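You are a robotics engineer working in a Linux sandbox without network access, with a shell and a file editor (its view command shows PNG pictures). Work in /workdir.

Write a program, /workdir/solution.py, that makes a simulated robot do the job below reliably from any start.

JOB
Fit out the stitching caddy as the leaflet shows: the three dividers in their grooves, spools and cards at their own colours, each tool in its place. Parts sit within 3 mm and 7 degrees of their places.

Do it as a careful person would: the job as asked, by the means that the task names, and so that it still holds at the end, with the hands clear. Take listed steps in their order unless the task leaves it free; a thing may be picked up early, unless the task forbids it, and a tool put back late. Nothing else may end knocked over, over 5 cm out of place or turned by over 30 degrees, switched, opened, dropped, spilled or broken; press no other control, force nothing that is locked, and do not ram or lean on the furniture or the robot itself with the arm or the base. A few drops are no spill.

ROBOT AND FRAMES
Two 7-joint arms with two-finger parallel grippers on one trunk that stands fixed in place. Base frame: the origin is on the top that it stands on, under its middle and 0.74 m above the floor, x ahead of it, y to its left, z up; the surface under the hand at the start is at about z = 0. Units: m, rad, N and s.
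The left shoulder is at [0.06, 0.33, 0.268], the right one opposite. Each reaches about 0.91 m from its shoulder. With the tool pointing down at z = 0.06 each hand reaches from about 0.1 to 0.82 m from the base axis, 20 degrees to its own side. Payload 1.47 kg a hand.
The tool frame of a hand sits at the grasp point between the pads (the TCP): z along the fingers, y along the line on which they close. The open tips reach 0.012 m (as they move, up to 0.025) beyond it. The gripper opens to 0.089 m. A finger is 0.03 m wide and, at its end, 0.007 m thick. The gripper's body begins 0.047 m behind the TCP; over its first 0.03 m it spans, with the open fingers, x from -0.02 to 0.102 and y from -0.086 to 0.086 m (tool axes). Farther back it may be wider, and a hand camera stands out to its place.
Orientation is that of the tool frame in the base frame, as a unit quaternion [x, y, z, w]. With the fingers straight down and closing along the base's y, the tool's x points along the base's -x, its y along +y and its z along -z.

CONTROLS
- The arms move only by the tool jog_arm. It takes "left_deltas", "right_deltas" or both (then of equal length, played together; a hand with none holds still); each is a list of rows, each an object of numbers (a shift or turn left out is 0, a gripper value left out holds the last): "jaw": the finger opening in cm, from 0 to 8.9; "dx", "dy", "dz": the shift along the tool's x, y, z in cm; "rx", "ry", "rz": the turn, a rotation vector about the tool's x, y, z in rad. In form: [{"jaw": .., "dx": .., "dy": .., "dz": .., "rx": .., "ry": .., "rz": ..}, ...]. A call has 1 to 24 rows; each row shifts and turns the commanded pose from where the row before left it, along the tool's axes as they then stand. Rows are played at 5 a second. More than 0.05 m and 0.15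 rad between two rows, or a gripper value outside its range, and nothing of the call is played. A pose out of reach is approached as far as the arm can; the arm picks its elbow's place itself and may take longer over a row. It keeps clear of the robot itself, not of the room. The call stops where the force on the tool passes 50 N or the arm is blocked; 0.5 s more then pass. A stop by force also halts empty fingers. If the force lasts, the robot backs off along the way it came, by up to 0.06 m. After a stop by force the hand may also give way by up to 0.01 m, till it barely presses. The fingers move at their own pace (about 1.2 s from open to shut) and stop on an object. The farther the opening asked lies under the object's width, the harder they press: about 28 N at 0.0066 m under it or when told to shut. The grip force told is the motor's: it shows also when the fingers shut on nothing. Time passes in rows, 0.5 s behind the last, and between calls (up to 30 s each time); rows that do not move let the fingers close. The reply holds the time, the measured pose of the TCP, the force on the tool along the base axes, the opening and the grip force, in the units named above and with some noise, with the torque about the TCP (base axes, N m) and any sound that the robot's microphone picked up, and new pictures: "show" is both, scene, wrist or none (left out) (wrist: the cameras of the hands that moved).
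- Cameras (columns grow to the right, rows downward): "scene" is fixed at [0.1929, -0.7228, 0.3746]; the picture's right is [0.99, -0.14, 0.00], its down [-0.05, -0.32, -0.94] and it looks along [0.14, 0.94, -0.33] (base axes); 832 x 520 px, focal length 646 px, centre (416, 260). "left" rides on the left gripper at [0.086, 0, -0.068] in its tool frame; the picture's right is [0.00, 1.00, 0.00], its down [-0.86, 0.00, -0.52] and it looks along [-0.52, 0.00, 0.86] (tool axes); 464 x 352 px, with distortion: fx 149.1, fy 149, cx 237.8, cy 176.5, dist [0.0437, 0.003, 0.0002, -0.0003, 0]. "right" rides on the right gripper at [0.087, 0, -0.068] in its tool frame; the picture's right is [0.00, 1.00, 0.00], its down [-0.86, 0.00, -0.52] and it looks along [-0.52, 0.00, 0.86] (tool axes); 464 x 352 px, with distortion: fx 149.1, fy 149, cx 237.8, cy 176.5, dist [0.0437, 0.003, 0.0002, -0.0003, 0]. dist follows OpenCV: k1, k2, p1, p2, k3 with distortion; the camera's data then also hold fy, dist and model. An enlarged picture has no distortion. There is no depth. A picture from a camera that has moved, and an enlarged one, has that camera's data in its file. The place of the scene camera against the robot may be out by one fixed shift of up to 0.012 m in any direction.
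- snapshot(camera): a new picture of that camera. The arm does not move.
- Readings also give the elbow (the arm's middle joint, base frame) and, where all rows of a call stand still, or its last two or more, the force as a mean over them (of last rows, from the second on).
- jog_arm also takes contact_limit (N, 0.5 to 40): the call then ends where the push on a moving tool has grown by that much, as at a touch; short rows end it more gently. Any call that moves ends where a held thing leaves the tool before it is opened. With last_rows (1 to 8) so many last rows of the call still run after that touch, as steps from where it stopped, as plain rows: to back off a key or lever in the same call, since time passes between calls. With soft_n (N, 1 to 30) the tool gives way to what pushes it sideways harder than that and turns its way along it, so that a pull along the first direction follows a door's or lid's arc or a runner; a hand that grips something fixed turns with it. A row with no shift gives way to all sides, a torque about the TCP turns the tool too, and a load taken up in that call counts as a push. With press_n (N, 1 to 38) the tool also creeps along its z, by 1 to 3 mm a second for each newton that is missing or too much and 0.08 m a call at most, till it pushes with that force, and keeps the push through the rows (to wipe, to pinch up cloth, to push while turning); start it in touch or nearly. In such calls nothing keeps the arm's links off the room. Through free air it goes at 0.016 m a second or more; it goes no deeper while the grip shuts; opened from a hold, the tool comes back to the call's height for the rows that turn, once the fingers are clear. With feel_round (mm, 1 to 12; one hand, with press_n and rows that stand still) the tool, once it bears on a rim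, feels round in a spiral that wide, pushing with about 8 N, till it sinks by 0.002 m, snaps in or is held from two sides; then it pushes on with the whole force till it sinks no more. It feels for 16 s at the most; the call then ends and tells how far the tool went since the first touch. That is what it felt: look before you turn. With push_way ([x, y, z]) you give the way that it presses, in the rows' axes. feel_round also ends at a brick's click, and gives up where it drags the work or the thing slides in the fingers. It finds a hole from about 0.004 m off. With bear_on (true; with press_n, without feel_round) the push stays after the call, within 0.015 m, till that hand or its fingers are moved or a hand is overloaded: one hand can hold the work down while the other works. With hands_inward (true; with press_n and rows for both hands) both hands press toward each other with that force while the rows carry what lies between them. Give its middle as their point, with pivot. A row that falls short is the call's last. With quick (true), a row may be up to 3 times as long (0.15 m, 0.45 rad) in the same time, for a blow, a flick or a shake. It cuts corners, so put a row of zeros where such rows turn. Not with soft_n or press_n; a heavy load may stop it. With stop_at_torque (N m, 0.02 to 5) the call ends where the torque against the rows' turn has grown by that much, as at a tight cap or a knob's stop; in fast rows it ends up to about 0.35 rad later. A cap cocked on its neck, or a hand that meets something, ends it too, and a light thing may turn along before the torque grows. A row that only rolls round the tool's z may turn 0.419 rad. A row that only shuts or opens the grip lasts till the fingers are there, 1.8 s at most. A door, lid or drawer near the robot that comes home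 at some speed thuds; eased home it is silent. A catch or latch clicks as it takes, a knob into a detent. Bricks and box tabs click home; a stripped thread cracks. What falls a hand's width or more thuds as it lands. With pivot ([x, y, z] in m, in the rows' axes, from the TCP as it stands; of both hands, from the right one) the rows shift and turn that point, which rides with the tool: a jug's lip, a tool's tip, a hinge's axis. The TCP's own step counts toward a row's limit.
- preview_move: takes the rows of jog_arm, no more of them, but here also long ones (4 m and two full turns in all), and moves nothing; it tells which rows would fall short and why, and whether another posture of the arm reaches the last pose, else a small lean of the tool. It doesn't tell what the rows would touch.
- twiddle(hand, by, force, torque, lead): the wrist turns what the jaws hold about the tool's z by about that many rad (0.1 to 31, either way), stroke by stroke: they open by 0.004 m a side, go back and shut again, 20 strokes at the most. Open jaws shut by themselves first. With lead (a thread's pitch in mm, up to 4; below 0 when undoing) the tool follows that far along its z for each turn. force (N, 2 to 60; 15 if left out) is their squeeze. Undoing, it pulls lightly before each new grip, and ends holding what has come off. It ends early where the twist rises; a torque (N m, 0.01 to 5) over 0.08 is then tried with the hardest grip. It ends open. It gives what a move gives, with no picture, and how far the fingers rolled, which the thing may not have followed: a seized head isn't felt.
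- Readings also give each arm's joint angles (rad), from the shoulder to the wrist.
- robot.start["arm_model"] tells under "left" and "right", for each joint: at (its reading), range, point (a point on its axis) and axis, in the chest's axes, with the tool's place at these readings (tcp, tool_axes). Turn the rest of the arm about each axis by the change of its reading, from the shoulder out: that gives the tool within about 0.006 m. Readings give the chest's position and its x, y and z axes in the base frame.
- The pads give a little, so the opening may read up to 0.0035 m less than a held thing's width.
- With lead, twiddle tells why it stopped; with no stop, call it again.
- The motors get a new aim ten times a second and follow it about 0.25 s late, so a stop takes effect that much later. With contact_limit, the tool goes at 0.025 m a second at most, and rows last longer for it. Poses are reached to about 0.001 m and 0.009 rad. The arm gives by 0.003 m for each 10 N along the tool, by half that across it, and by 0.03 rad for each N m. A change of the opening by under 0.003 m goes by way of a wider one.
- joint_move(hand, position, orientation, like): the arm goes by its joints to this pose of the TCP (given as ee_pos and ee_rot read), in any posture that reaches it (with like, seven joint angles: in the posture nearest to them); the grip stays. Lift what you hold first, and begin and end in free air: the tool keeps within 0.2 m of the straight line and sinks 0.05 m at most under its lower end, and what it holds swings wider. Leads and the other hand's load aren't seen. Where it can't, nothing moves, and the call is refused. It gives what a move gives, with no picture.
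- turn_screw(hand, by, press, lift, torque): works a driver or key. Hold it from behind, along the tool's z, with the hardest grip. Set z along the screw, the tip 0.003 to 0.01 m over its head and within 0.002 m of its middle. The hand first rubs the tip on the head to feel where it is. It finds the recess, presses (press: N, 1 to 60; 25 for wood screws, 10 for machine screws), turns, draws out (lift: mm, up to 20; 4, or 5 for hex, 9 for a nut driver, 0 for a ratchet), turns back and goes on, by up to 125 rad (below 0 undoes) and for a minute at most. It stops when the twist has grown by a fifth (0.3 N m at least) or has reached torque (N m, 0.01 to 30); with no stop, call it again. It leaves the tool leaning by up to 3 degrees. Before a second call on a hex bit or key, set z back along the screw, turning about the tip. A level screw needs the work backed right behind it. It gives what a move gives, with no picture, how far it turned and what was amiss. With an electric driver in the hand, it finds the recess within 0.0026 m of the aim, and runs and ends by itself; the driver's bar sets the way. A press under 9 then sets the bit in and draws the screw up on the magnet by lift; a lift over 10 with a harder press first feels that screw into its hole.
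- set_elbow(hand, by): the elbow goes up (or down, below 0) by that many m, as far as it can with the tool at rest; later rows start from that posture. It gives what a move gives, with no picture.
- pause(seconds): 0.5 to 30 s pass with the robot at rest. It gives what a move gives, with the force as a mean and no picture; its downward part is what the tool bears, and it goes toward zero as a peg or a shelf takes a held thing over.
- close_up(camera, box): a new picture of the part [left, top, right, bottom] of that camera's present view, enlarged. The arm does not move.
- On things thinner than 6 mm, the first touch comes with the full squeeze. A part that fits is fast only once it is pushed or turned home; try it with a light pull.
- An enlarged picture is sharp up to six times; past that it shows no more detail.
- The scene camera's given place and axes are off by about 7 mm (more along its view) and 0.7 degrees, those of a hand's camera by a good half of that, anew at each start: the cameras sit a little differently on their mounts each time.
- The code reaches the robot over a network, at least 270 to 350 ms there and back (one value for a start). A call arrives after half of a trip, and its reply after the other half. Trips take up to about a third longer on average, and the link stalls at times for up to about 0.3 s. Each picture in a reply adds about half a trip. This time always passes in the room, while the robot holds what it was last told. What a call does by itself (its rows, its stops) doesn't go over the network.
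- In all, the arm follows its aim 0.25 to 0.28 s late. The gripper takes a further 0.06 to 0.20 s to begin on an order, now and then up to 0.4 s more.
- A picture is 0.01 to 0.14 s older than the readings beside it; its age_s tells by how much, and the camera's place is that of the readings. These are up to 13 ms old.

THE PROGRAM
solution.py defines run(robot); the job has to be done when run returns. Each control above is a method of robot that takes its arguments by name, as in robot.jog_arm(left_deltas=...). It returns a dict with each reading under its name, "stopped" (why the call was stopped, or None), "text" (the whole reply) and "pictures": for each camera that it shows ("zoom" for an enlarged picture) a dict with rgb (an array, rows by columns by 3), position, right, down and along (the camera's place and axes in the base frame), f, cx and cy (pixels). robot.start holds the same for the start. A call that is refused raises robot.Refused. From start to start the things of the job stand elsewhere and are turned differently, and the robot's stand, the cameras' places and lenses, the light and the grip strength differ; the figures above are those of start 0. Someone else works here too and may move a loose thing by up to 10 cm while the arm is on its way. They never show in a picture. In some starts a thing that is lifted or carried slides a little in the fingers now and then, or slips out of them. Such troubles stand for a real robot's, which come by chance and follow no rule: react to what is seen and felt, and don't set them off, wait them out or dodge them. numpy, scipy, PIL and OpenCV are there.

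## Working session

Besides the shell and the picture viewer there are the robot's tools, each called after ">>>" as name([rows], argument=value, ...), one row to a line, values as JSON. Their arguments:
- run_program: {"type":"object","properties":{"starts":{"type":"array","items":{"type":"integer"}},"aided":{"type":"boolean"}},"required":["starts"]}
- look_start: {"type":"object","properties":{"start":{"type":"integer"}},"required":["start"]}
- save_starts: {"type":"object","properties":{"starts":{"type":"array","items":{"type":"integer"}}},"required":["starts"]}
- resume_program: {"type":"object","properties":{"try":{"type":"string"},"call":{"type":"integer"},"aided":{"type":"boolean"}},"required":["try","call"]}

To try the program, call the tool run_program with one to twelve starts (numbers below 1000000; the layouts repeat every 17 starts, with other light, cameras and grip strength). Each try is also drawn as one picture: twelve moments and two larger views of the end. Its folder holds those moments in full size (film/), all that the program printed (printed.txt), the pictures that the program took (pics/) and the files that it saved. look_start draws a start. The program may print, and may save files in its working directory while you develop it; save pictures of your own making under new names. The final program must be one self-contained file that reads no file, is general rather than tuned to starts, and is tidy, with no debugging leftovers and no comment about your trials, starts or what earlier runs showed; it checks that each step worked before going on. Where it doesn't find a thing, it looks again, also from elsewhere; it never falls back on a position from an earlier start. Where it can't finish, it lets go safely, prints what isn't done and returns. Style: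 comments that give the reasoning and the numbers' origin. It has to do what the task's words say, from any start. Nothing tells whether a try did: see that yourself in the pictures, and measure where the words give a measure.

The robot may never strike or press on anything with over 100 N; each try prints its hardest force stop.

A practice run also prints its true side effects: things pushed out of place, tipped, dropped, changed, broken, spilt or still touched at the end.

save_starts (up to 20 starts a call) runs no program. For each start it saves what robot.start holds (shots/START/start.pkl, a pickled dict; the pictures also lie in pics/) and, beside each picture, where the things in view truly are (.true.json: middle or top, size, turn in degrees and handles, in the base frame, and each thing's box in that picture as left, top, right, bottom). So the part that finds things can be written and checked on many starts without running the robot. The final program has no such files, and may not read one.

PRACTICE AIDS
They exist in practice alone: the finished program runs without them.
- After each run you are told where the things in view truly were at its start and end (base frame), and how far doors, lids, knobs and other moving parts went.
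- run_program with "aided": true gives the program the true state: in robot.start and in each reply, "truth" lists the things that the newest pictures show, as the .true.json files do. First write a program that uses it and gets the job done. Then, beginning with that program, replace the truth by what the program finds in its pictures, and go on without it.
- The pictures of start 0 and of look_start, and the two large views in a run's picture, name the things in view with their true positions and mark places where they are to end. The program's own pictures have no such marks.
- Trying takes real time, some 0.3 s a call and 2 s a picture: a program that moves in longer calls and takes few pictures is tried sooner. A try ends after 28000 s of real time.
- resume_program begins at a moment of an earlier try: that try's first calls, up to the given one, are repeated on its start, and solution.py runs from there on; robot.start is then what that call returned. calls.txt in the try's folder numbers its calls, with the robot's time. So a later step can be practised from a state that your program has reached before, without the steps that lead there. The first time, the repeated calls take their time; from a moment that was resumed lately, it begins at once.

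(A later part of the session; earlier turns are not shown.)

```bash
cd /workdir; cat src/10_geometry.py src/20_shape.py src/30_things.py src/35_gripper.py
```

```text
import collections
import functools
import itertools
import math
import operator

import cv2
import numpy as np
from scipy.ndimage import maximum_filter, minimum_filter, white_tophat
from scipy.optimize import least_squares
from scipy.spatial import ConvexHull, cKDTree
from scipy.spatial.transform import Rotation

MM = 1e-3
UP = np.array([0.0, 0.0, 1.0])


# ---------------------------------------------------------------------------
# Poses are 4 x 4 matrices, in metres.
# ---------------------------------------------------------------------------

def pose(position=(0, 0, 0), axes=None):
    matrix = np.eye(4)
    matrix[:3, 3] = position
    if axes is not None:
        matrix[:3, :3] = axes
    return matrix


def turn(vector):
    return Rotation.from_rotvec(vector).as_matrix()


def upright(x, y, yaw=0.0, z=0.0):
    return pose((x, y, z), turn(UP * yaw))


def nudge(six):
    """The pose of a shift (first three numbers) and a rotation vector."""
    return pose(six[:3], turn(six[3:]))


def shifted(where, shift):
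    return pose(shift) @ where


def tilt_of(matrix):
    """How far a pose's z is from straight up."""
    return math.acos(np.clip(matrix[2, 2], -1, 1))


def inverse(matrix):
    return pose(-matrix[:3, :3].T @ matrix[:3, 3], matrix[:3, :3].T)


def carry(matrix, points):
    return np.asarray(points) @ matrix[:3, :3].T + matrix[:3, 3]


def rotation_of(matrix):
    return Rotation.from_matrix(matrix[:3, :3]).as_rotvec()


def yaw_of(matrix):
    return math.atan2(matrix[1, 0], matrix[0, 0])


def unit(vector):
    vector = np.asarray(vector, float)
    return vector / (np.linalg.norm(vector, axis=-1, keepdims=True) + 1e-12)


def batches(items, size):
    return [items[k:k + size] for k in range(0, len(items), size)]


def wrap(angle):
    return (angle + math.pi) % (2 * math.pi) - math.pi


# ---------------------------------------------------------------------------
# Shapes. One description of a thing serves for its edges in a picture, for
# what it hides, and for keeping the hand clear of it.
# ---------------------------------------------------------------------------

class Shape:
    """A union of prisms and turned bodies. Sizes are given in mm."""

    EDGE_STEP = 2.0       # mm between the points that are tried on an edge
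    MAX_FACES = 14        # a twelve-sided drum with its two lids

    def __init__(self):
        self.planes = np.zeros((0, self.MAX_FACES, 4))   # convex pieces
        self.colours = []                                # one name a piece
        self.balls = np.zeros((0, 4))                    # and a ball round it
        self.hulls = []                                  # and its corners
        self.edge_rows = np.zeros((0, 13))   # point, tangent, two normals, always shown
        self.cones = []

    def piece(self, corners, colour):
        corners = np.asarray(corners, float) * MM
        faces = ConvexHull(corners).equations
        faces = faces[np.unique(faces.round(5) + 0.0, axis=0, return_index=True)[1]]
        padded = np.resize(faces, (self.MAX_FACES, 4))
        self.planes = np.concatenate([self.planes, padded[None]])
        self.colours.append(colour)
        middle = (corners.min(0) + corners.max(0)) / 2
        self.balls = np.vstack([self.balls, [*middle, np.linalg.norm(corners - middle, axis=1).max()]])
        self.hulls.append(corners)
        return self

    def add_edge(self, points, tangents, normal_a, normal_b, marked):
        columns = [np.asarray(points) * MM, tangents, normal_a, normal_b]
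        rows = np.hstack([np.broadcast_to(c, (len(points), 3)) for c in columns]
                         + [np.full((len(points), 1), float(marked))])
        self.edge_rows = np.vstack([self.edge_rows, rows])

    def line(self, a, b, normal_a, normal_b, marked=True):
        a, b = np.array(a, float), np.array(b, float)
        # A short edge, as at a board's end, may be all that tells one direction: it gets more points.
        length = np.linalg.norm(b - a)
        count = round(max(length / self.EDGE_STEP, min(length * 1.2, 7)) + 0.013)
        share = (np.arange(count)[:, None] + 0.5) / count
        self.add_edge(a + share * (b - a), unit(b - a), normal_a, normal_b, marked)

    def box(self, xs, ys, zs, colour, edges=True):
        spans = [sorted(xs), sorted(ys), sorted(zs)]
        self.piece(list(itertools.product(*spans)), colour)
        if edges:
            axes = np.eye(3)
            for along in range(3):
                u, v = (along + 1) % 3, (along + 2) % 3
                for i, j in itertools.product((0, 1), repeat=2):
                    foot = axes[u] * spans[u][i] + axes[v] * spans[v][j]
                    self.line(foot + axes[along] * spans[along][0], foot + axes[along] * spans[along][1],
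                              axes[u] * (2 * i - 1), axes[v] * (2 * j - 1))
        return self

    def outline(self, corners, thickness):
        """The edges of a board in the x-z plane, with its wood on the left of the way round."""
        sides = list(zip(corners, corners[1:] + corners[:1]))
        normals = [unit([b[1] - a[1], 0, a[0] - b[0]]) for a, b in sides]
        half = thickness / 2
        for k, (a, b) in enumerate(sides):
            for sign in (-1, 1):
                self.line((a[0], sign * half, a[1]), (b[0], sign * half, b[1]), normals[k], (0, sign, 0))
            if normals[k] @ normals[k - 1] < 0.8:
                self.line((a[0], -half, a[1]), (a[0], half, a[1]), normals[k], normals[k - 1])
        return self

    def slab(self, corners, thickness, colour):
        """A convex piece of such a board."""
        return self.piece([(x, s * thickness / 2, z) for x, z in corners for s in (-1, 1)], colour)

    def bundle(self, corners, low, high, colour):
        """A soft upright body with this section (anticlockwise): only its contour shows."""
        self.piece([(x, y, z) for x, y in corners for z in (low, high)], colour)
        sides = list(zip(corners, corners[1:] + corners[:1]))
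        normals = [unit([b[1] - a[1], a[0] - b[0], 0]) for a, b in sides]
        for k, (a, b) in enumerate(sides):
            self.line((*a, low), (*a, high), normals[k], normals[k - 1], marked=False)
            self.line((*a, low), (*b, low), normals[k], -UP, marked=False)
            self.line((*a, high), (*b, high), normals[k], UP, marked=False)
        return self

    def lathe(self, x, y, profile, bore=0.0):
        """A turned body: (radius, height, colour of the stretch below) from the foot up."""
        centre = np.array([x, y, 0.0])

        def circle(radius, height, angles):
            return centre + np.stack([radius * np.cos(angles), radius * np.sin(angles),
                                      np.full(len(angles), float(height))], 1)

        twelve = np.arange(13) * math.pi / 6
        for (r0, z0, _), (r1, z1, colour) in zip(profile, profile[1:]):
            if z1 > z0 and bore:
                for k in range(12):
                    self.piece(np.vstack([circle(r, z, twelve[k:k + 2]) for r, z in
                                          ((r0, z0), (r1, z1), (bore * 1.04, z0), (bore * 1.04, z1))]), colour)
            elif z1 > z0:
                self.piece(np.vstack([circle(r0, z0, twelve[:12]), circle(r1, z1, twelve[:12])]), colour)
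        foot, head = profile[0], profile[-1]
        path = [(bore, foot[1], foot[2])] + list(profile) + [(bore, head[1], head[2])]
        if bore:
            path.append((bore, foot[1], head[2]))
        normals = [unit([b[1] - a[1], a[0] - b[0]]) for a, b in zip(path, path[1:])]
        for k in range(1, len(path) - 1):
            radius, height, colour = path[k]
            count = max(12, round(2 * math.pi * radius / self.EDGE_STEP + 0.013))
            angles = np.arange(count) * 2 * math.pi / count
            outward = np.stack([np.cos(angles), np.sin(angles), np.zeros(count)], 1)
            below, above = (outward * n[0] + UP * n[1] for n in normals[k - 1:k + 1])
            marked = normals[k - 1] @ normals[k] < 0.65 or colour != path[k + 1][2]
            self.add_edge(circle(radius, height, angles), np.cross(UP, outward), below, above, marked)
        self.cones += [(centre * MM, a[0] * MM, a[1] * MM, b[0] * MM, b[1] * MM)
                       for a, b in zip(profile, profile[1:]) if b[1] - a[1] > 1.0]
        return self

    def all_edges(self, eye):
        """Edge points, their tangents, and which of them face an eye (all in the shape's frame)."""
        rows = self.edge_rows
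        sight = unit(eye - rows[:, :3])
        a, b = (sight * rows[:, 6:9]).sum(1), (sight * rows[:, 9:12]).sum(1)
        shown = np.where(rows[:, 12] > 0, np.maximum(a, b) > 0, a * b < 0)
        points, tangents, shown = [rows[:, :3]], [rows[:, 3:6]], [shown]
        for centre, r0, z0, r1, z1 in self.cones:
            # The sight grazes a cone where its normal stands square to the sight.
            offset = eye - centre
            cosine = (r0 + (offset[2] - z0) * (r1 - r0) / (z1 - z0)) / (math.hypot(*offset[:2]) + 1e-9)
            count = max(1, round((z1 - z0) / MM / self.EDGE_STEP * 1.5 + 0.013))
            share = (np.arange(count)[:, None] + 0.5) / count
            for sign in (-1, 1):
                angle = math.atan2(offset[1], offset[0]) + sign * math.acos(np.clip(cosine, -1, 1))
                outward = np.array([math.cos(angle), math.sin(angle), 0])
                low, high = centre + outward * r0 + UP * z0, centre + outward * r1 + UP * z1
                points.append(low + share * (high - low))
                tangents.append(np.tile(unit(high - low), (count, 1)))
                shown.append(np.full(count, abs(cosine) < 0.95))
        return np.vstack(points), np.vstack(tangents), np.concatenate(shown)

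    def entry(self, eye, points):
        """Where the sight from an eye to each point first enters the shape (1 is at the
        point, infinity is never), and through which piece."""
        sights = (points - eye).astype(np.float32)
        # Only a sight that meets the ball round a piece can meet the piece.
        to_balls = (self.balls[:, :3] - eye).astype(np.float32)
        nearest = unit(sights).astype(np.float32) @ to_balls.T
        rays, pieces = np.nonzero((to_balls ** 2).sum(1) - nearest ** 2 < self.balls[:, 3] ** 2)
        heights = (self.planes[..., :3] @ eye + self.planes[..., 3])[pieces]
        rates = np.einsum("nfk,nk->nf", self.planes[pieces, :, :3], sights[rays])
        cross = -heights / np.where(np.abs(rates) < 1e-9, 1e-9, rates)
        enter = np.where(rates <= -1e-9, cross, 0).max(1)
        met = enter < np.where(rates > -1e-9, cross, np.inf).min(1)
        table = np.full(nearest.shape, np.inf, np.float32)
        table[rays[met], pieces[met]] = enter[met]
        return table.min(1), table.argmin(1)

    def distance(self, points):
        """How far points are outside the shape; near a corner it tells a little too little."""
        heights = points @ self.planes[..., :3].reshape(-1, 3).T + self.planes[..., 3].ravel()
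        return heights.reshape(len(points), -1, self.MAX_FACES).max(2).min(1)

    def surface(self):
        """Points all over the outside, their normals and their colours, found by casting rays."""
        chance = np.random.default_rng(0)
        low, high = self.corners.min(0), self.corners.max(0)
        points, pieces = [], []
        for eye in unit(chance.normal(size=(60, 3))):
            aims = chance.uniform(low, high, (150, 3))
            share, piece = self.entry(eye, aims)
            met = np.isfinite(share)
            points.append(eye + (aims[met] - eye) * share[met, None])
            pieces.append(piece[met])
        points, pieces = np.vstack(points), np.concatenate(pieces)
        planes = self.planes[pieces]
        face = (np.einsum("nfk,nk->nf", planes[..., :3], points) + planes[..., 3]).argmax(1)
        order = chance.permutation(len(points))
        return points[order], planes[order, face[order], :3], np.array(self.colours)[pieces[order]]

    def swatches(self):
        """For each colour: a few points that bear it, with their normals, and as many points
        4 mm outside, with the ways out to them. A small mark gets more than its share."""
        points, normals, colours = self.surface
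        names, counts = np.unique(colours, return_counts=True)
        shares = np.sqrt(counts) / np.sqrt(counts).sum()
        around = np.random.default_rng(0).uniform(points.min(0) - 0.015, points.max(0) + 0.015, (4000, 3))
        gap, nearest = cKDTree(points).query(around)
        ways = unit(around - points[nearest])
        halo = points[nearest] + ways * 0.004
        hull = ConvexHull(self.corners).equations
        outside = (gap > 0.008) & ((halo @ hull[:, :3].T + hull[:, 3]).max(1) > 0.001)
        result = {}
        for name, share in zip(names, shares):
            count = round(share * (90 + 20 * len(names)))
            on = np.flatnonzero(colours == name)[:count]
            off = np.flatnonzero((colours[nearest] == name) & outside)[:count]
            result[name] = [rows.astype(np.float32) for rows in (points[on], normals[on], halo[off], ways[off])]
        return result

    def cloud(self):
        """Points on the edges and faces, to keep the hand clear of."""
        return np.vstack([self.edge_rows[:, :3], self.surface[0][:400]])

    def corners(self):
        return np.vstack(self.hulls)

    def middle(self):
        return (self.corners.min(0) + self.corners.max(0)) / 2

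    def size(self):
        return np.ptp(self.corners, axis=0).max()


class Body:
    """Something with a pose that pictures can tell: a thing, or a camera on its mount."""

    def __init__(self, shape=None, where=None):
        self.shape = shape
        self.pose = where


# ---------------------------------------------------------------------------
# The kit, in mm, as measured in enlarged pictures. Each part has its origin in
# the middle of its foot and z up; a flat part lies in its x-z plane. The caddy
# has x along its length, from the spools to the cards.
# ---------------------------------------------------------------------------

FLOOR = 8.0           # top of the caddy's felt
RIM = 35.8            # top of its walls
ROW = 36.0            # the two rows of places lie this far to either side
GROOVE = 38.0         # the short dividers stand this far from the middle
PEGS = {"blue": (-59, -ROW), "green": (-95, -ROW), "yellow": (-59, ROW), "red": (-95, ROW)}
SLOTS = {"teal": (95, -ROW), "orange": (59, -ROW), "purple": (95, ROW), "pink": (59, ROW)}
RING, CUP, POST = (0, -ROW), (-17, ROW), (18, ROW)
SIDES = (-1, 1)


def caddy_shape():
    shape = Shape()
    long, wide, long_in, wide_in = 119.65, 74.65, 113.2, 68.2
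    shape.box((-long_in, long_in), (-wide_in, wide_in), (0, FLOOR), "felt", edges=False)
    for s in SIDES:
        shape.box((-long, long), (s * wide_in, s * wide), (0, RIM), "walnut", edges=False)
        shape.box((s * long_in, s * long), (-wide, wide), (0, RIM), "walnut", edges=False)
        for x, y, z, out in ((long, wide, RIM, s), (long_in, wide_in, RIM, -s), (long_in, wide_in, FLOOR, -s)):
            shape.line((-x, s * y, z), (x, s * y, z), UP, (0, out, 0))
            shape.line((s * x, -y, z), (s * x, y, z), UP, (out, 0, 0))
        for k in SIDES:
            shape.box((s * long_in, s * (long_in - 4)), (k * 3.5, k * 7.45), (FLOOR, RIM), "walnut")
            for x in (-GROOVE, GROOVE):
                shape.box((x + k * 3.5, x + k * 7.45), (s * wide_in, s * (wide_in - 4)), (FLOOR, RIM), "walnut")
    for colour, (x, y) in PEGS.items():
        shape.lathe(x, y, [(11.9, FLOOR, colour), (11.9, FLOOR + 0.2, colour)])
        shape.lathe(x, y, [(3.1, FLOOR, colour), (3.1, 30.25, colour), (2.15, 32, colour)])
    for colour, (x, y) in SLOTS.items():
        top = 16.6
        for s in SIDES:
            shape.box((x + s * 1.6, x + s * 5.85), (y - 21.9, y + 21.9), (FLOOR, top), colour, edges=False)
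            shape.box((x - 5.85, x + 5.85), (y + s * 17.8, y + s * 21.9), (FLOOR, top), colour, edges=False)
            for dx, dy, z, out in ((5.85, 21.9, FLOOR, s), (5.85, 21.9, top, s), (1.6, 17.8, top, -s)):
                shape.line((x + s * dx, y - dy, z), (x + s * dx, y + dy, z), UP, (out, 0, 0))
                shape.line((x - dx, y + s * dy, z), (x + dx, y + s * dy, z), UP, (0, out, 0))
    shape.lathe(*RING, [(23.25, FLOOR, "oak"), (23.25, 15.2, "oak")], bore=19.7)
    shape.lathe(*CUP, [(13.3, FLOOR, "oak"), (13.3, 21.2, "oak")], bore=9.55)
    shape.lathe(*POST, [(r, z, "oak") for r, z in ((9.4, FLOOR), (9.4, 28), (6.1, 28), (6.1, 38.2), (5, 40.2))])
    return shape


def spool_shape(colour):
    return Shape().lathe(0, 0, [(14, 0, "beech"), (14.9, 0.9, "beech"), (14.9, 3, "beech"), (13.5, 4.9, "beech"),
                                (13.5, 34.9, colour), (14.9, 36.8, "beech"), (14.9, 38.9, "beech"),
                                (14, 39.8, "oak")], bore=4.1)


def pincushion_shape():
    return Shape().lathe(0, 0, [(17.5, 0, "oak"), (18.9, 1.4, "oak"), (18.9, 28, "oak"), (17.85, 29.4, "oak"),
                                (19.2, 35.6, "velvet"), (15.7, 43.5, "velvet"), (13.2, 45.8, "velvet"),
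                                (3, 48, "velvet")])


def needle_case_shape():
    return Shape().lathe(0, 0, [(8.0, 0, "enamel"), (8.87, 1.5, "enamel"), (8.87, 46, "enamel"), (8.87, 49, "brass"),
                                (8.87, 62, "enamel"), (6.9, 65, "enamel"), (2, 67, "enamel")])


def thimble_shape():
    return Shape().lathe(0, 0, [(r, z, "steel") for r, z in ((9.7, 0), (9.7, 1.8), (8.95, 2.5), (7.63, 19), (5.7, 21.6))])


def mirrored(half):
    """A whole outline from its right half, which runs from the foot to the top."""
    return half + [(-x, z) for x, z in reversed(half)]


def card_shape(colour):
    floss = [(7.6, -3.8), (12.9, -2.6), (13.8, -0.8), (13.8, 0.8), (12.9, 2.6), (7.6, 3.8)]
    shape = Shape().bundle(mirrored(floss), 12.9, 33.1, colour)
    for tab in ([(15.5, 0), (17, 1.5), (17, 11.1), (13, 12.1)], [(13, 34), (17, 35), (17, 44.5), (15.5, 46)]):
        shape.slab(mirrored(tab), 2.1, "white").outline(mirrored(tab), 2.1)
    return shape


def short_divider_shape():
    shape = Shape().outline([(-67.3, 0), (67.3, 0), (67.3, 28), (5.35, 28), (3.6, 26.25), (3.6, 13.7),
                             (-3.6, 13.7), (-3.6, 26.25), (-5.35, 28), (-67.3, 28)], 5.9)
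    for xs, zs in (((-67.3, 67.3), (0, 13.7)), ((-67.3, -3.6), (13.7, 28)), ((3.6, 67.3), (13.7, 28))):
        shape.box(xs, (-2.95, 2.95), zs, "oak", edges=False)
    return shape


def handle_divider_shape():
    shape = Shape()
    shape.outline(mirrored([(34.5, 0), (34.5, 14.4), (41.5, 14.4), (41.5, 0), (112.4, 0), (112.4, 28), (62, 28),
                            (43, 69), (40.7, 72.8), (34.6, 75.5)]), 5.9)
    shape.outline(mirrored([(23, 61.4), (28, 56.9), (28, 48.4), (23, 43.9)]), 5.9)
    for half in ([(34.5, 0), (34.5, 14.4)], [(112.4, 14.4), (112.4, 28)], [(62, 28), (54.6, 43.9)],
                 [(46.5, 61.4), (40.7, 72.8), (34.6, 75.5)]):
        shape.slab(mirrored(half), 5.9, "oak")
    for s in SIDES:
        shape.slab([(s * 28, 43.9), (s * 54.6, 43.9), (s * 46.5, 61.4), (s * 28, 61.4)], 5.9, "oak")
        shape.box((s * 41.5, s * 112.4), (-2.95, 2.95), (0, 14.4), "oak", edges=False)
    return shape


def rack_shape(length, width, height, colour):
    return Shape().box((-length / 2, length / 2), (-width / 2, width / 2), (0, height), colour)


class Thing(Body):
    """key is the colour to look for; after a turn by period about its z it looks the same (0: round)."""

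    def __init__(self, name, shape, key, period):
        super().__init__(shape)
        self.name, self.key, self.period = name, key, period
        self.lost = True      # then its pose, if it has one, is only where it was last seen

    @property
    def middle(self):
        return carry(self.pose, self.shape.middle)

    @property
    def cloud(self):
        return carry(self.pose, self.shape.cloud)

    def resting(self, tilt, height=0.0):
        """Its pose when it is tipped over by this angle with its lowest point at this height."""
        tipped = pose(axes=turn([tilt, 0, 0] if self.period else [0, tilt, 0]))
        return shifted(tipped, UP * (height - carry(tipped, self.shape.corners)[:, 2].min()))


class Part(Thing):
    """place: x, y, z and turn of its seat in the caddy. entry: height of the rim that its foot
    meets first, and play: how far it may be off there along its x and y. The pads take it at the
    height hold, where it is width wide."""

    def __init__(self, name, shape, key, period, place, entry, play, hold, width):
        super().__init__(name, shape, key, period)
        x, y, z, yaw = place
        self.seat = upright(x * MM, y * MM, yaw, z * MM)
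        self.entry, self.hold, self.width = (entry - z) * MM, hold * MM, width * MM
        self.play = np.array(play) * MM
        self.reversible = name.endswith(("spool", "card"))    # both its ends are alike
        self.seated = False
        self.home = None      # where it stood at the start
        # How far it may be off in a slot or on a peg.
        self.snug = MM * np.array([1, 1, 1, 2 / shape.size, 2 / shape.size, (period > 0) / shape.size])

    @property
    def alike(self):
        """The turns that leave it as it is."""
        count = 2 if self.period else 24
        turns = [upright(0, 0, 2 * math.pi * k / count) for k in range(count)]
        upended = pose(2 * self.shape.middle, turn([0, math.pi, 0]))
        return turns + [spin @ upended for spin in turns if self.reversible]


def parts_in_order():
    """The leaflet's steps: short dividers, spools, cards, tools, and the handle divider last."""
    flat, across = math.pi, math.pi / 2
    parts = [Part("short divider", short_divider_shape(), "oak", flat,
                  (s * GROOVE, 0, FLOOR, across), RIM, (0.9, 0.55), 22, 5.9) for s in SIDES]
    # The pads stay above the caddy's walls on a spool, and above the floss on a card.
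    parts += [Part(f"{colour} spool", spool_shape(colour), colour, 0,
                   (*xy, FLOOR, 0), 32, (1.1, 1.1), 37, 29.8) for colour, xy in PEGS.items()]
    parts += [Part(f"{colour} card", card_shape(colour), colour, flat,
                   (*xy, FLOOR, across), 16.6, (1.5, 0.55), 44, 2.1) for colour, xy in SLOTS.items()]
    return parts + [
        Part("thimble", thimble_shape(), "steel", 0, (*POST, 28, 0), 40.2, (1.5, 1.5), 13, 17.6),
        Part("needle case", needle_case_shape(), "enamel", 0, (*CUP, FLOOR, 0), 21.2, (0.8, 0.8), 54, 17.7),
        Part("pincushion", pincushion_shape(), "velvet", 0, (*RING, FLOOR, 0), 15.2, (0.8, 0.8), 28, 38),
        Part("handle divider", handle_divider_shape(), "oak", flat, (0, 0, FLOOR, 0), RIM, (0.8, 0.55), 64, 5.9)]


# ---------------------------------------------------------------------------
# The gripper, in mm along the tool's axes: the sizes that are given, and what
# each hand's camera shows of its own fingers and of the other hand.
# ---------------------------------------------------------------------------

WIDE_OPEN = 0.089
# Where a hand's camera is said to sit. The camera's place in a picture is steadier
# than the reading of the tool's pose, so the tool's pose is taken from it.
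CAMERA_SEAT = pose((0.0865, 0, -0.068), np.array([[0, 1, 0], [-0.8556, 0, -0.5176], [-0.5176, 0, 0.8556]]).T)


def tip_depth(opening):
    """How far the fingertips reach beyond the TCP: the fingers swing on 55 mm links."""
    return (math.sqrt(55 ** 2 - (opening / MM / 2 - 9) ** 2) - 29.9) * MM


@functools.cache
def gripper_shape(opening_mm, whole=True):
    """The whole hand, or only what its own camera sees of it."""
    shape = Shape()
    pad, tip = opening_mm / 2, tip_depth(opening_mm * MM) / MM
    for s in SIDES:
        shape.box((-15, 15), (s * pad, s * (pad + 7)), (tip - 40, tip), "black")
        shape.box((-9, 9), (s * (pad + 7), s * (pad + 14)), (tip - 40, tip - 11), "black", edges=False)
        link = [(pad + 2, tip - 38), (pad + 18, tip - 38), (55 + opening_mm * 0.42, -42), (pad * 0.5, -55)]
        shape.piece([(x, s * y, z) for x in (-13, 13) for y, z in link], "black")
    shape.box((-27, 27), (-55, 55), (-80, -47), "white", edges=False)
    if whole:
        shape.box((-58, 50), (-55, 55), (-260, -80), "white", edges=False)
        shape.box((27, 104), (-18, 18), (-110, -62), "black", edges=False)
    return shape
```

```bash
cd /workdir; cat src/40_views.py src/50_search.py
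```

```text
# ---------------------------------------------------------------------------
# Pictures, and fitting the edges of a shape to them.
# ---------------------------------------------------------------------------

# The tones of the colours (see View.tone), less that of the table in the same camera.
COLOURS = {
    "table": (0, 0, 0), "felt": (0.17, -0.20, -0.11), "walnut": (0.38, -0.29, -0.91),
    "oak": (0.33, -0.42, -0.30), "beech": (0.31, -0.36, -0.13), "birch": (0.22, -0.28, 0.03),
    "pine": (0.34, -0.46, -0.16), "red": (0.95, -0.05, -1.0), "yellow": (0.29, -0.85, -0.50),
    "green": (-0.17, -0.48, -0.95), "blue": (-0.14, 0.29, -0.90), "teal": (-0.48, -0.10, -0.82),
    "orange": (0.70, -0.66, -0.65), "purple": (0.38, 0.33, -0.75), "pink": (0.64, 0.09, -0.40),
    "velvet": (0.88, -0.05, -0.59), "enamel": (-0.42, 0.0, -0.82), "brass": (0.2, -0.5, -0.5),
    "steel": (0.105, -0.068, -0.1), "white": (0.14, -0.11, -0.03),
}


class View:
    """An enlarged picture (these have no distortion), with the fingers as they stood in it."""

    # Brightness and two colour differences: an edge may show in any of them.
    CHANNELS = np.array([[0.33, 0.34, 0.33], [1, -1, 0], [0.5, 0.5, -1]], np.float32)

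    def __init__(self, picture, camera, fingers=None):
        left, _, right = np.linalg.svd(np.stack([picture[k] for k in ("right", "down", "along")], 1))
        self.told = pose(picture["position"], left @ right)
        self.camera = camera
        self.fingers = fingers
        self.focal = picture["f"]
        self.centre = np.array([picture["cx"], picture["cy"]]) - 0.5   # told from the pixel's corner
        self.rgb = np.asarray(picture["rgb"])
        self.size = np.array(self.rgb.shape[1::-1])
        self.maps = {}

    @property
    def pose(self):
        return self.told @ self.camera.pose

    def channels(self):
        return cv2.GaussianBlur(self.rgb.astype(np.float32), (0, 0), 0.7) @ self.CHANNELS.T

    def tone(self):
        """log(red / green), log(blue / green) and log(brightness); the 8 calms the grain in the dark."""
        logs = np.log(cv2.GaussianBlur(self.rgb.astype(np.float32), (0, 0), 1.0) + 8)
        return logs @ np.array([[1, -1, 0], [0, -1, 1], [1 / 3] * 3], np.float32).T

    def depth(self):
        """How far the sight through each pixel is free: not at all where the hand's own fingers are."""
        mask = np.ones(self.rgb.shape[:2], np.float32)
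        for corners in self.fingers.shape.hulls:
            pixels = self.project(carry(self.fingers.pose, corners))[0]
            cv2.fillConvexPoly(mask, cv2.convexHull(pixels.round().astype(np.int32)), 0)
        return 10 * cv2.erode(mask, np.ones((5, 5), np.uint8))

    def explained(self):
        """From 0 to 1: how far a pixel shows nothing new."""
        return self.likeness("table")

    def likeness(self, colour):
        """From 0 to 1: how like that colour each pixel is."""
        red, blue, light = cv2.split(self.tone - self.camera.table)
        mean_red, mean_blue, mean_light = COLOURS[colour]
        strength, hue = math.hypot(mean_red, mean_blue), math.atan2(mean_blue, mean_red)
        # Shade and sheen change how strong a colour looks by a quarter, but hardly its hue.
        along = (red * math.cos(hue) + blue * math.sin(hue) - strength) / (0.018 + 0.22 * strength)
        across = (blue * math.cos(hue) - red * math.sin(hue)) / (0.018 + 0.06 * strength)
        off = along ** 2 + across ** 2 + ((light - mean_light) / 0.4) ** 2
        return 1 / (1 + (off / 4) ** 2)

    def evidence(self, colour):
        """From 0 to 255: how far each pixel shows something new of that colour."""
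        if colour not in self.maps:
            self.maps[colour] = (255 * self.likeness(colour) * (1 - self.explained)).astype(np.uint8)
        return self.maps[colour]

    def expect(self, things):
        """Allow for known things: for what they hide, and for their colours, which parts share."""
        rows, columns = np.mgrid[1:self.size[1]:3, 1:self.size[0]:3]
        rays, eye = self.rays(np.column_stack([columns.ravel(), rows.ravel()])), self.pose[:3, 3]
        depth, colours = np.full(len(rays), 10, np.float32), np.full(len(rays), "table", object)
        for thing in things:
            into = inverse(thing.pose)
            near = np.flatnonzero(np.linalg.norm(np.cross(unit(rays), thing.middle - eye), axis=1) < 0.7 * thing.shape.size)
            share, piece = thing.shape.entry(carry(into, eye), carry(into, eye + rays[near]))
            met = share < depth[near]
            depth[near[met]], colours[near[met]] = share[met], np.array(thing.shape.colours)[piece[met]]

        def spread(values):
            coarse = cv2.dilate(values.reshape(rows.shape).astype(np.float32), np.ones((3, 3), np.uint8))
            return cv2.resize(coarse, tuple(self.size), interpolation=cv2.INTER_NEAREST)

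        self.depth, self.maps = np.minimum(self.depth, spread(depth) + 0.003), {}
        for colour in set(colours):
            self.explained = np.maximum(self.explained, self.likeness(colour) * spread(colours == colour))

    def sample(self, to_camera, points, colour):
        """For points of a body in each of these poses: the evidence of a colour there, and which are in sight."""
        lens = np.array([[self.focal, 0, self.centre[0], 0], [0, self.focal, self.centre[1], 0], [0, 0, 1, 0]])
        rows = (lens @ to_camera).astype(np.float32).swapaxes(0, 1)
        u, v, depth = rows @ np.vstack([points.T, np.ones(len(points))]).astype(np.float32)
        at = u / np.maximum(depth, 0.01), v / np.maximum(depth, 0.01)
        seen = (depth > 0.01) & (depth < cv2.remap(self.depth, *at, cv2.INTER_NEAREST))
        return cv2.remap(self.evidence(colour), *at, cv2.INTER_NEAREST) * np.float32(1 / 255), seen

    def rays(self, pixels):
        return np.column_stack([(pixels - self.centre) / self.focal, np.ones(len(pixels))]) @ self.pose[:3, :3].T

    def pixels(self, local):
        """The pixels of points in the camera's frame, and which of them are in the picture."""
        depth = np.maximum(local[..., 2:], 0.01)
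        pixels = local[..., :2] / depth * self.focal + self.centre
        within = (pixels > 3) & (pixels < self.size - 4)
        return pixels, (local[..., 2] > 0.01) & within[..., 0] & within[..., 1]

    def project(self, points):
        return self.pixels(carry(inverse(self.pose), points))

    def hidden(self, points, bodies):
        """Which points lie behind the fingers or behind one of these bodies."""
        eye = self.pose[:3, 3]
        short_of_point = 1 - 0.6 * MM / np.linalg.norm(points - eye, axis=1)
        result = np.zeros(len(points), bool)
        for body in list(bodies) + ([self.fingers] if self.fingers else []):
            into = inverse(body.pose)
            result |= body.shape.entry(carry(into, eye), carry(into, points))[0] < short_of_point
        return result

    def in_shade(self, points):
        """Which points lie between nearly shut pads, where it is too dark to see an edge."""
        _, half_gap, tip = np.abs(self.fingers.shape.corners[3])
        x, y, z = carry(inverse(self.fingers.pose), points).T
        return (half_gap < 0.004) & (np.abs(x + 0.002) < 0.016) & (np.abs(y) < 0.006) & (z < tip + 0.003)

    def nearest_edges(self, pixels, normals, reach):
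        """How far along each normal the best edge lies, in pixels, and its strength."""
        steps = np.arange(-reach - 1.5, reach + 1.51, 0.5)
        along = normals[:, ::-1] * (-1, 1)
        profile = 0
        for offset in (-1.5, 0, 1.5):
            at = (pixels[:, None] + normals[:, None] * steps[:, None] + along[:, None] * offset).astype(np.float32)
            profile = profile + cv2.remap(self.channels, at[..., 0], at[..., 1], cv2.INTER_LINEAR,
                                          borderMode=cv2.BORDER_REPLICATE) / 3
        slope = np.linalg.norm(profile[:, 2:] - profile[:, :-2], axis=2)
        before, middle, after, steps = slope[:, :-2], slope[:, 1:-1], slope[:, 2:], steps[2:-2]
        merit = np.where((middle >= after) & (middle > before), middle * np.exp(-0.72 * (steps / reach) ** 2), 0)
        best = merit.argmax(1)
        a, b, c = (m[np.arange(len(best)), best] for m in (before, middle, after))
        return steps[best] + 0.25 * (a - c) / np.minimum(a - 2 * b + c, -1e-6), b * (merit.max(1) > 0)


def edge_terms(view, body, others, reach):
    """For each edge point in sight: the miss in pixels, a weight, and how the miss changes
    with the poses of the body and of the camera."""
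    to_camera = inverse(view.pose) @ body.pose
    points, tangents, shown = body.shape.all_edges(inverse(to_camera)[:3, 3])
    local = carry(to_camera, points)
    pixels, inside = view.pixels(local)
    keep = np.flatnonzero(shown & inside)
    placed = carry(body.pose, points[keep])
    keep = keep[~view.hidden(placed, {body, *others}) & ~view.in_shade(placed)]
    if not len(keep):
        return np.zeros(0), np.zeros(0), np.zeros((0, 6)), np.zeros((0, 6))
    points, local, pixels = points[keep], local[keep], pixels[keep]
    along = unit(view.pixels(local + tangents[keep] @ to_camera[:3, :3].T * 1e-4)[0] - pixels)
    normals = along[:, ::-1] * (-1, 1)
    miss, strength = view.nearest_edges(pixels, normals, max(1.5, reach * view.focal / np.median(local[:, 2])))
    depth = local[:, 2:]
    rate = np.hstack([normals, -(normals * local[:, :2]).sum(1, keepdims=True) / depth]) * view.focal / depth
    own = rate @ to_camera[:3, :3]
    # Grain alone makes slopes of up to some 4 grey levels a pixel; 20 is a plain edge.
    weight = np.where(strength > 4, np.minimum(strength / 20, 1), 0)
    return miss, weight, np.hstack([own, np.cross(points, own)]), -np.hstack([rate, np.cross(local, rate)])


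def fit(views, bodies, doubts, reaches, others=()):
    """Move bodies and cameras till the edges of the bodies lie on those in the pictures.

    doubts gives, for all that may move, how far it may be off: three shifts and three
    turns in its own axes. reaches (mm) tell how far to look for an edge, round by round.
    Returns the share of the edge points in sight that have met their edge, each counted by
    how much of the pose hangs on it."""
    if not views:
        return 0.0
    movers = list(doubts)
    stiffness = 1 / np.maximum(np.concatenate([doubts[m] for m in movers]), 1e-7) ** 2
    total = np.zeros(len(stiffness))
    for reach in reaches:
        misses, weights, rates, scales = [], [], [], []
        for view, body in itertools.product(views, bodies):
            miss, weight, by_body, by_camera = edge_terms(view, body, [*bodies, *others], reach * MM)
            misses.append(miss)
            weights.append(weight)
            scales.append(np.linalg.norm(by_body[:, :3], axis=1))
            rates.append(np.hstack([by_body * (m is body) + by_camera * (m is view.camera) for m in movers]))
        miss, weight, rate = np.concatenate(misses), np.concatenate(weights), np.vstack(rates)
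        if np.count_nonzero(weight) < 8:
            return 0.0
        step = np.zeros(len(total))
        for _ in range(10):
            left = miss - rate @ step
            # While the reach is long, a point that is far from its edge still has a say.
            spread = max(0.3, 1.5 * np.median(np.abs(left[weight > 0])), 1.2 * (reach - reaches[-1]))
            # Neighbouring points err alike, so each counts as if it were good to 3 spreads.
            trust = weight / (1 + (left / spread) ** 2) / (3 * spread) ** 2
            step = np.linalg.solve((rate.T * trust) @ rate + np.diag(stiffness),
                                   (rate.T * trust) @ miss - stiffness * total)
        total += step
        for mover, six in zip(movers, step.reshape(-1, 6)):
            mover.pose = mover.pose @ nudge(six)
    met = (weight > 0) & (np.abs(miss - rate @ step) < np.maximum(1.2, 0.25 * MM * np.concatenate(scales)))
    leverage = (rate * np.linalg.solve(rate.T @ rate + np.diag(stiffness), rate.T).T).sum(1)
    return float(np.average(met, weights=leverage + leverage.mean() / 2))


# ---------------------------------------------------------------------------
# Finding a thing by its colours: many poses are tried at once.
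# ---------------------------------------------------------------------------

GOOD_FIT = 0.78       # of a thing in its true pose some 0.9 of the edges fit, in a false one under 0.6

Finding = collections.namedtuple("Finding", "merit share pose")
merit_of, share_of = operator.attrgetter("merit"), operator.attrgetter("share")


def table_tone(views):
    """The tone of the pale blue table: the commonest one near where it usually lies."""
    tones = np.vstack([view.tone[::6, ::6].reshape(-1, 3) for view in views])
    tones = tones[(np.hypot(tones[:, 0] + 0.09, tones[:, 1] - 0.04) < 0.13) & (tones[:, 2] > 4.6)]
    crowd = cKDTree(tones[::8, :2]).query_ball_point(tones[::40, :2], 0.015, return_length=True)
    near = np.linalg.norm(tones[:, :2] - tones[::40][crowd.argmax(), :2], axis=1) < 0.02
    return np.median(tones[near], 0)


def colour_score(views, shape, poses, doubt=0.3):
    """For each pose, from 0 to 1: how far the shape's colours are where it would be, and
    are not just outside it. doubt is how many blank views count against all of them."""
    total, weight = np.zeros(len(poses)), np.full(len(poses), doubt)
    for view in views:
        to_camera = inverse(view.pose) @ poses
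        centres = to_camera[:, :3, :3] @ shape.middle + to_camera[:, :3, 3]
        margin = shape.size / 2 * view.focal / np.maximum(centres[:, 2:], 0.05)
        near = (np.abs(view.pixels(centres)[0] - view.size / 2) < view.size / 2 + margin).all(1)
        if not near.any():
            continue
        to_camera = to_camera[near]
        sight = np.einsum("nij,ni->nj", to_camera[:, :3, :3], -unit(centres[near])).astype(np.float32)

        def sample(points, weights, colour):
            evidence, seen = view.sample(to_camera, points, colour)
            return np.array([(weights * seen * evidence).sum(1), (weights * seen).sum(1), weights.sum(1)])

        on = off = 0
        for colour, (points, normals, halo, ways) in shape.swatches.items():
            on = on + sample(points, np.maximum(sight @ normals.T, 0), colour)
            if len(halo):
                off = off + sample(halo, np.abs(sight @ ways.T) < 0.35, colour)
        share = on[1] / (on[2] + 1e-6)
        # The leaflets and the arms have the tone of steel. Their borders must score nothing.
        spill = (off[0] * (2 if "steel" in shape.swatches else 1) + 0.1) / (off[1] + 1)
        total[near] += share * (on[0] / (on[1] + 1e-6) - spill)
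        weight[near] += share
    return total / weight


def jostle(shape, start, spread, count, chance):
    """Poses strewn round a start. spread: shifts along the shape's axes, turns about its middle."""
    steps = chance.normal(size=(count, 6)) * spread
    moves = np.tile(np.eye(4), (count, 1, 1))
    moves[:, :3, :3] = turn(steps[:, 3:])
    moves[:, :3, 3] = shape.middle + steps[:, :3] - moves[:, :3, :3] @ shape.middle
    return start @ moves


def polish(views, shape, start, spread, chance):
    """The pose near a start at which the colours fit best."""
    for k in range(4):
        poses = jostle(shape, start, np.multiply(spread, 0.55 ** k), 40 * np.count_nonzero(spread), chance)
        poses[0] = start
        start = poses[colour_score(views, shape, poses, doubt=0.05).argmax()]
    return start


def doubts_of(thing, where, shift):
    """How far a thing may be off this pose. One that stands on the table can only slide and turn."""
    angle = 2 * shift / thing.shape.size
    free = tilt_of(where) > 1e-3 or abs(where[2, 3]) > 1e-4
    return np.array([shift, shift, shift * free, angle * free, angle * free, angle * (thing.period > 0)])


def lock_on(views, thing, doubt, others=(), tries=4):
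    """Fit a thing's edges from its present pose; where few of them fit, try again from other
    poses near by. Returns the share of edges that fit."""
    chance = np.random.default_rng(0)
    start, best = thing.pose, (-1.0, thing.pose)
    first_reach = min(max(doubt[:3]) / MM, 5.0, thing.shape.size / MM / 10)
    for k in range(tries):
        if k:
            guess = jostle(thing.shape, start, np.multiply(doubt, 0.5 * (k > 1)), 1, chance)[0]
            thing.pose = polish(views, thing.shape, guess, doubt, chance)
        share = fit(views, [thing], {thing: doubt}, np.geomspace(max(first_reach, 1), 0.7, 6), others)
        best = max(best, (share, thing.pose), key=lambda entry: entry[0])
        if share > GOOD_FIT:
            break
        thing.pose = start
    share, thing.pose = best
    return share


def edges_met(views, thing, others):
    """The plain share of a thing's edges that the pictures show just where it is thought to be."""
    return fit(views, [thing], {thing: np.zeros(6)}, [0.7], others)


def assess(views, thing, start, doubt, others, tries=1):
    """What the pictures make of the guess that a thing has this pose."""
    trial = Body(thing.shape, start)
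    near = [view for view in views if view.project(carry(start, thing.shape.corners))[1].any()]
    share = lock_on(near, trial, doubt, others, tries)
    if carry(trial.pose, thing.shape.corners)[:, 2].min() < -0.004:    # sunk into the table
        share = 0.0
    return Finding(share * colour_score(views, thing.shape, trial.pose[None])[0], share, trial.pose)


def grid_step(thing):
    return max(thing.shape.size / 25, 0.004)


def likeliest(views, thing, poses, others, count):
    """Of many rough poses, the few that suit the colours best; then their edges have to fit as well."""
    shape, chance, found = thing.shape, np.random.default_rng(0), []
    if not len(poses):
        return found
    scores = np.concatenate([colour_score(views, shape, some) for some in batches(poses, 3000)])
    middles = poses[:, :3, :3] @ shape.middle + poses[:, :3, 3]
    while len(found) < count and scores.max() > 0.07:
        best = scores.argmax()
        agreement = (poses[:, :3, :3] * poses[best, :3, :3]).sum(1)
        alike = (agreement[:, 2] > 0.9) & ((np.abs(agreement[:, 1]) > 0.9) | (thing.period == 0))
        scores[alike & (np.linalg.norm(middles - middles[best], axis=1) < min(shape.size / 2, 0.03))] = 0
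        doubt = doubts_of(thing, poses[best], grid_step(thing))
        found.append(assess(views, thing, polish(views, shape, poses[best], doubt, chance), doubt, others))
    return found


def yaws_for(thing, period):
    """Turns about the vertical, in steps that move a thing's ends by 12 mm at most."""
    count = max(1, round(period / min(0.35, 0.025 / thing.shape.size)))
    return turn(np.outer(np.arange(count) * period / count, UP))


def standing_poses(views, thing, allowed):
    """Rough poses of a thing that stands on the table: each patch of its key colour, at every turn."""
    key, cell, spots = thing.shape.swatches[thing.key][0].mean(0), grid_step(thing), []
    for view in views:
        rows, columns = np.nonzero((view.evidence(thing.key)[::3, ::3] > 150) & (view.depth[::3, ::3] > 0))
        rays, eye = view.rays(np.column_stack([columns, rows]) * 3.0), view.pose[:3, 3]
        rays = rays[rays[:, 2] < -0.3]
        spots.append(eye + rays * (key[2] - eye[2]) / rays[:, 2:])
    spots = np.unique(np.round(np.vstack(spots)[:, :2] / cell), axis=0) * cell
    turned = np.array([pose(-axes @ key * (1, 1, 0), axes) for axes in yaws_for(thing, thing.period)])
    poses = np.tile(turned, (np.count_nonzero(allowed(spots)), 1, 1, 1))
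    poses[..., :2, 3] += spots[allowed(spots), None]
    return poses.reshape(-1, 4, 4)


class Relief:
    """How high things stand over each 2 mm square of the table."""

    CELL, COUNT = 0.002, 1400

    def __init__(self, things, margin=0.0):
        heights = np.zeros((self.COUNT, self.COUNT), np.float32)
        hulls = [carry(thing.pose, hull) for thing in things for hull in thing.shape.hulls]
        for hull in sorted(hulls, key=lambda hull: hull[:, 2].max()):
            cv2.fillConvexPoly(heights, cv2.convexHull(self.cells(hull) + self.COUNT // 2), hull[:, 2].max())
        self.heights = cv2.dilate(heights, np.ones((2 * round(margin / self.CELL) + 1,) * 2, np.uint8)).ravel()

    def cells(self, points):
        return np.round(points[..., :2] / self.CELL).astype(np.int32)

    def index(self, points):
        return self.cells(points) @ np.array([1, self.COUNT], np.int32)

    def at(self, index):
        return self.heights.take(index + (self.COUNT + 1) * (self.COUNT // 2), mode="clip")


def fallen_poses(views, part, allowed, relief):
    """Rough poses of a part that has come to rest anyhow, on the table or on other things."""
    shape, cell = part.shape, grid_step(part)
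    # Over which spots does something of its key colour show, from all sides?
    grid = np.moveaxis(np.mgrid[-0.1:0.7:cell, -0.9:0.9:cell], 0, -1)
    chosen = allowed(grid.reshape(-1, 2)).reshape(grid.shape[:2])
    spots = grid[chosen]
    columns, heights = np.tile(np.eye(4), (len(spots), 1, 1)), np.outer(np.arange(0.004, 0.07, 0.008), UP)
    columns[:, :2, 3] = spots
    votes, count = 0, 0.7
    for view in views:
        samples = [view.sample(inverse(view.pose) @ some, heights, part.key) for some in batches(columns, 30000)]
        evidence, seen = map(np.vstack, zip(*samples))
        votes, count = votes + evidence * seen, count + seen
    # A patch that is much wider than the part is something else.
    chart = np.zeros(chosen.shape)
    chart[chosen] = (votes / count).max(1)
    votes = white_tophat(chart, round(1.5 * shape.size / cell) + 3)[chosen]
    spots = spots[[k for k in np.argsort(-votes)[:250] if votes[k] > 0.15]]
    # There it is lowered, at every turn and tilt, till it touches. It can rest only
    # where no tilt near by lets its middle sink lower.
    rolls = np.arange(7 if part.reversible else 13) * math.pi / 12
    pitches = np.arange(-4, 5) * min(0.26, 0.016 / shape.size) if part.period else [0]
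    tilts = np.array([[turn([0, pitch, 0]) @ turn([roll, 0, 0]) for roll in rolls] for pitch in pitches])
    turns = yaws_for(part, 2 * math.pi)[:, None, None] @ tilts
    key = shape.swatches[part.key][0].mean(0)
    probes = (shape.cloud[::len(shape.cloud) // 110] - key) @ turns.swapaxes(-1, -2)
    offsets, hang, poses = relief.index(probes), probes[..., 2].astype(np.float32), [np.zeros((0, 4, 4))]
    for spot in spots:
        height = (relief.at(relief.index(spot) + offsets) - hang).max(-1)
        level = height + (turns @ (shape.middle - key))[..., 2]
        rests = (level <= minimum_filter(level, (1, 3, 3), mode="nearest")) & (height < 0.08)
        found = np.tile(np.eye(4), (np.count_nonzero(rests), 1, 1))
        found[:, :3, :3] = turns[rests]
        found[:, :3, 3] = (*spot, 0) + np.outer(height[rests], UP) - turns[rests] @ key
        poses.append(found)
    return np.vstack(poses)
```

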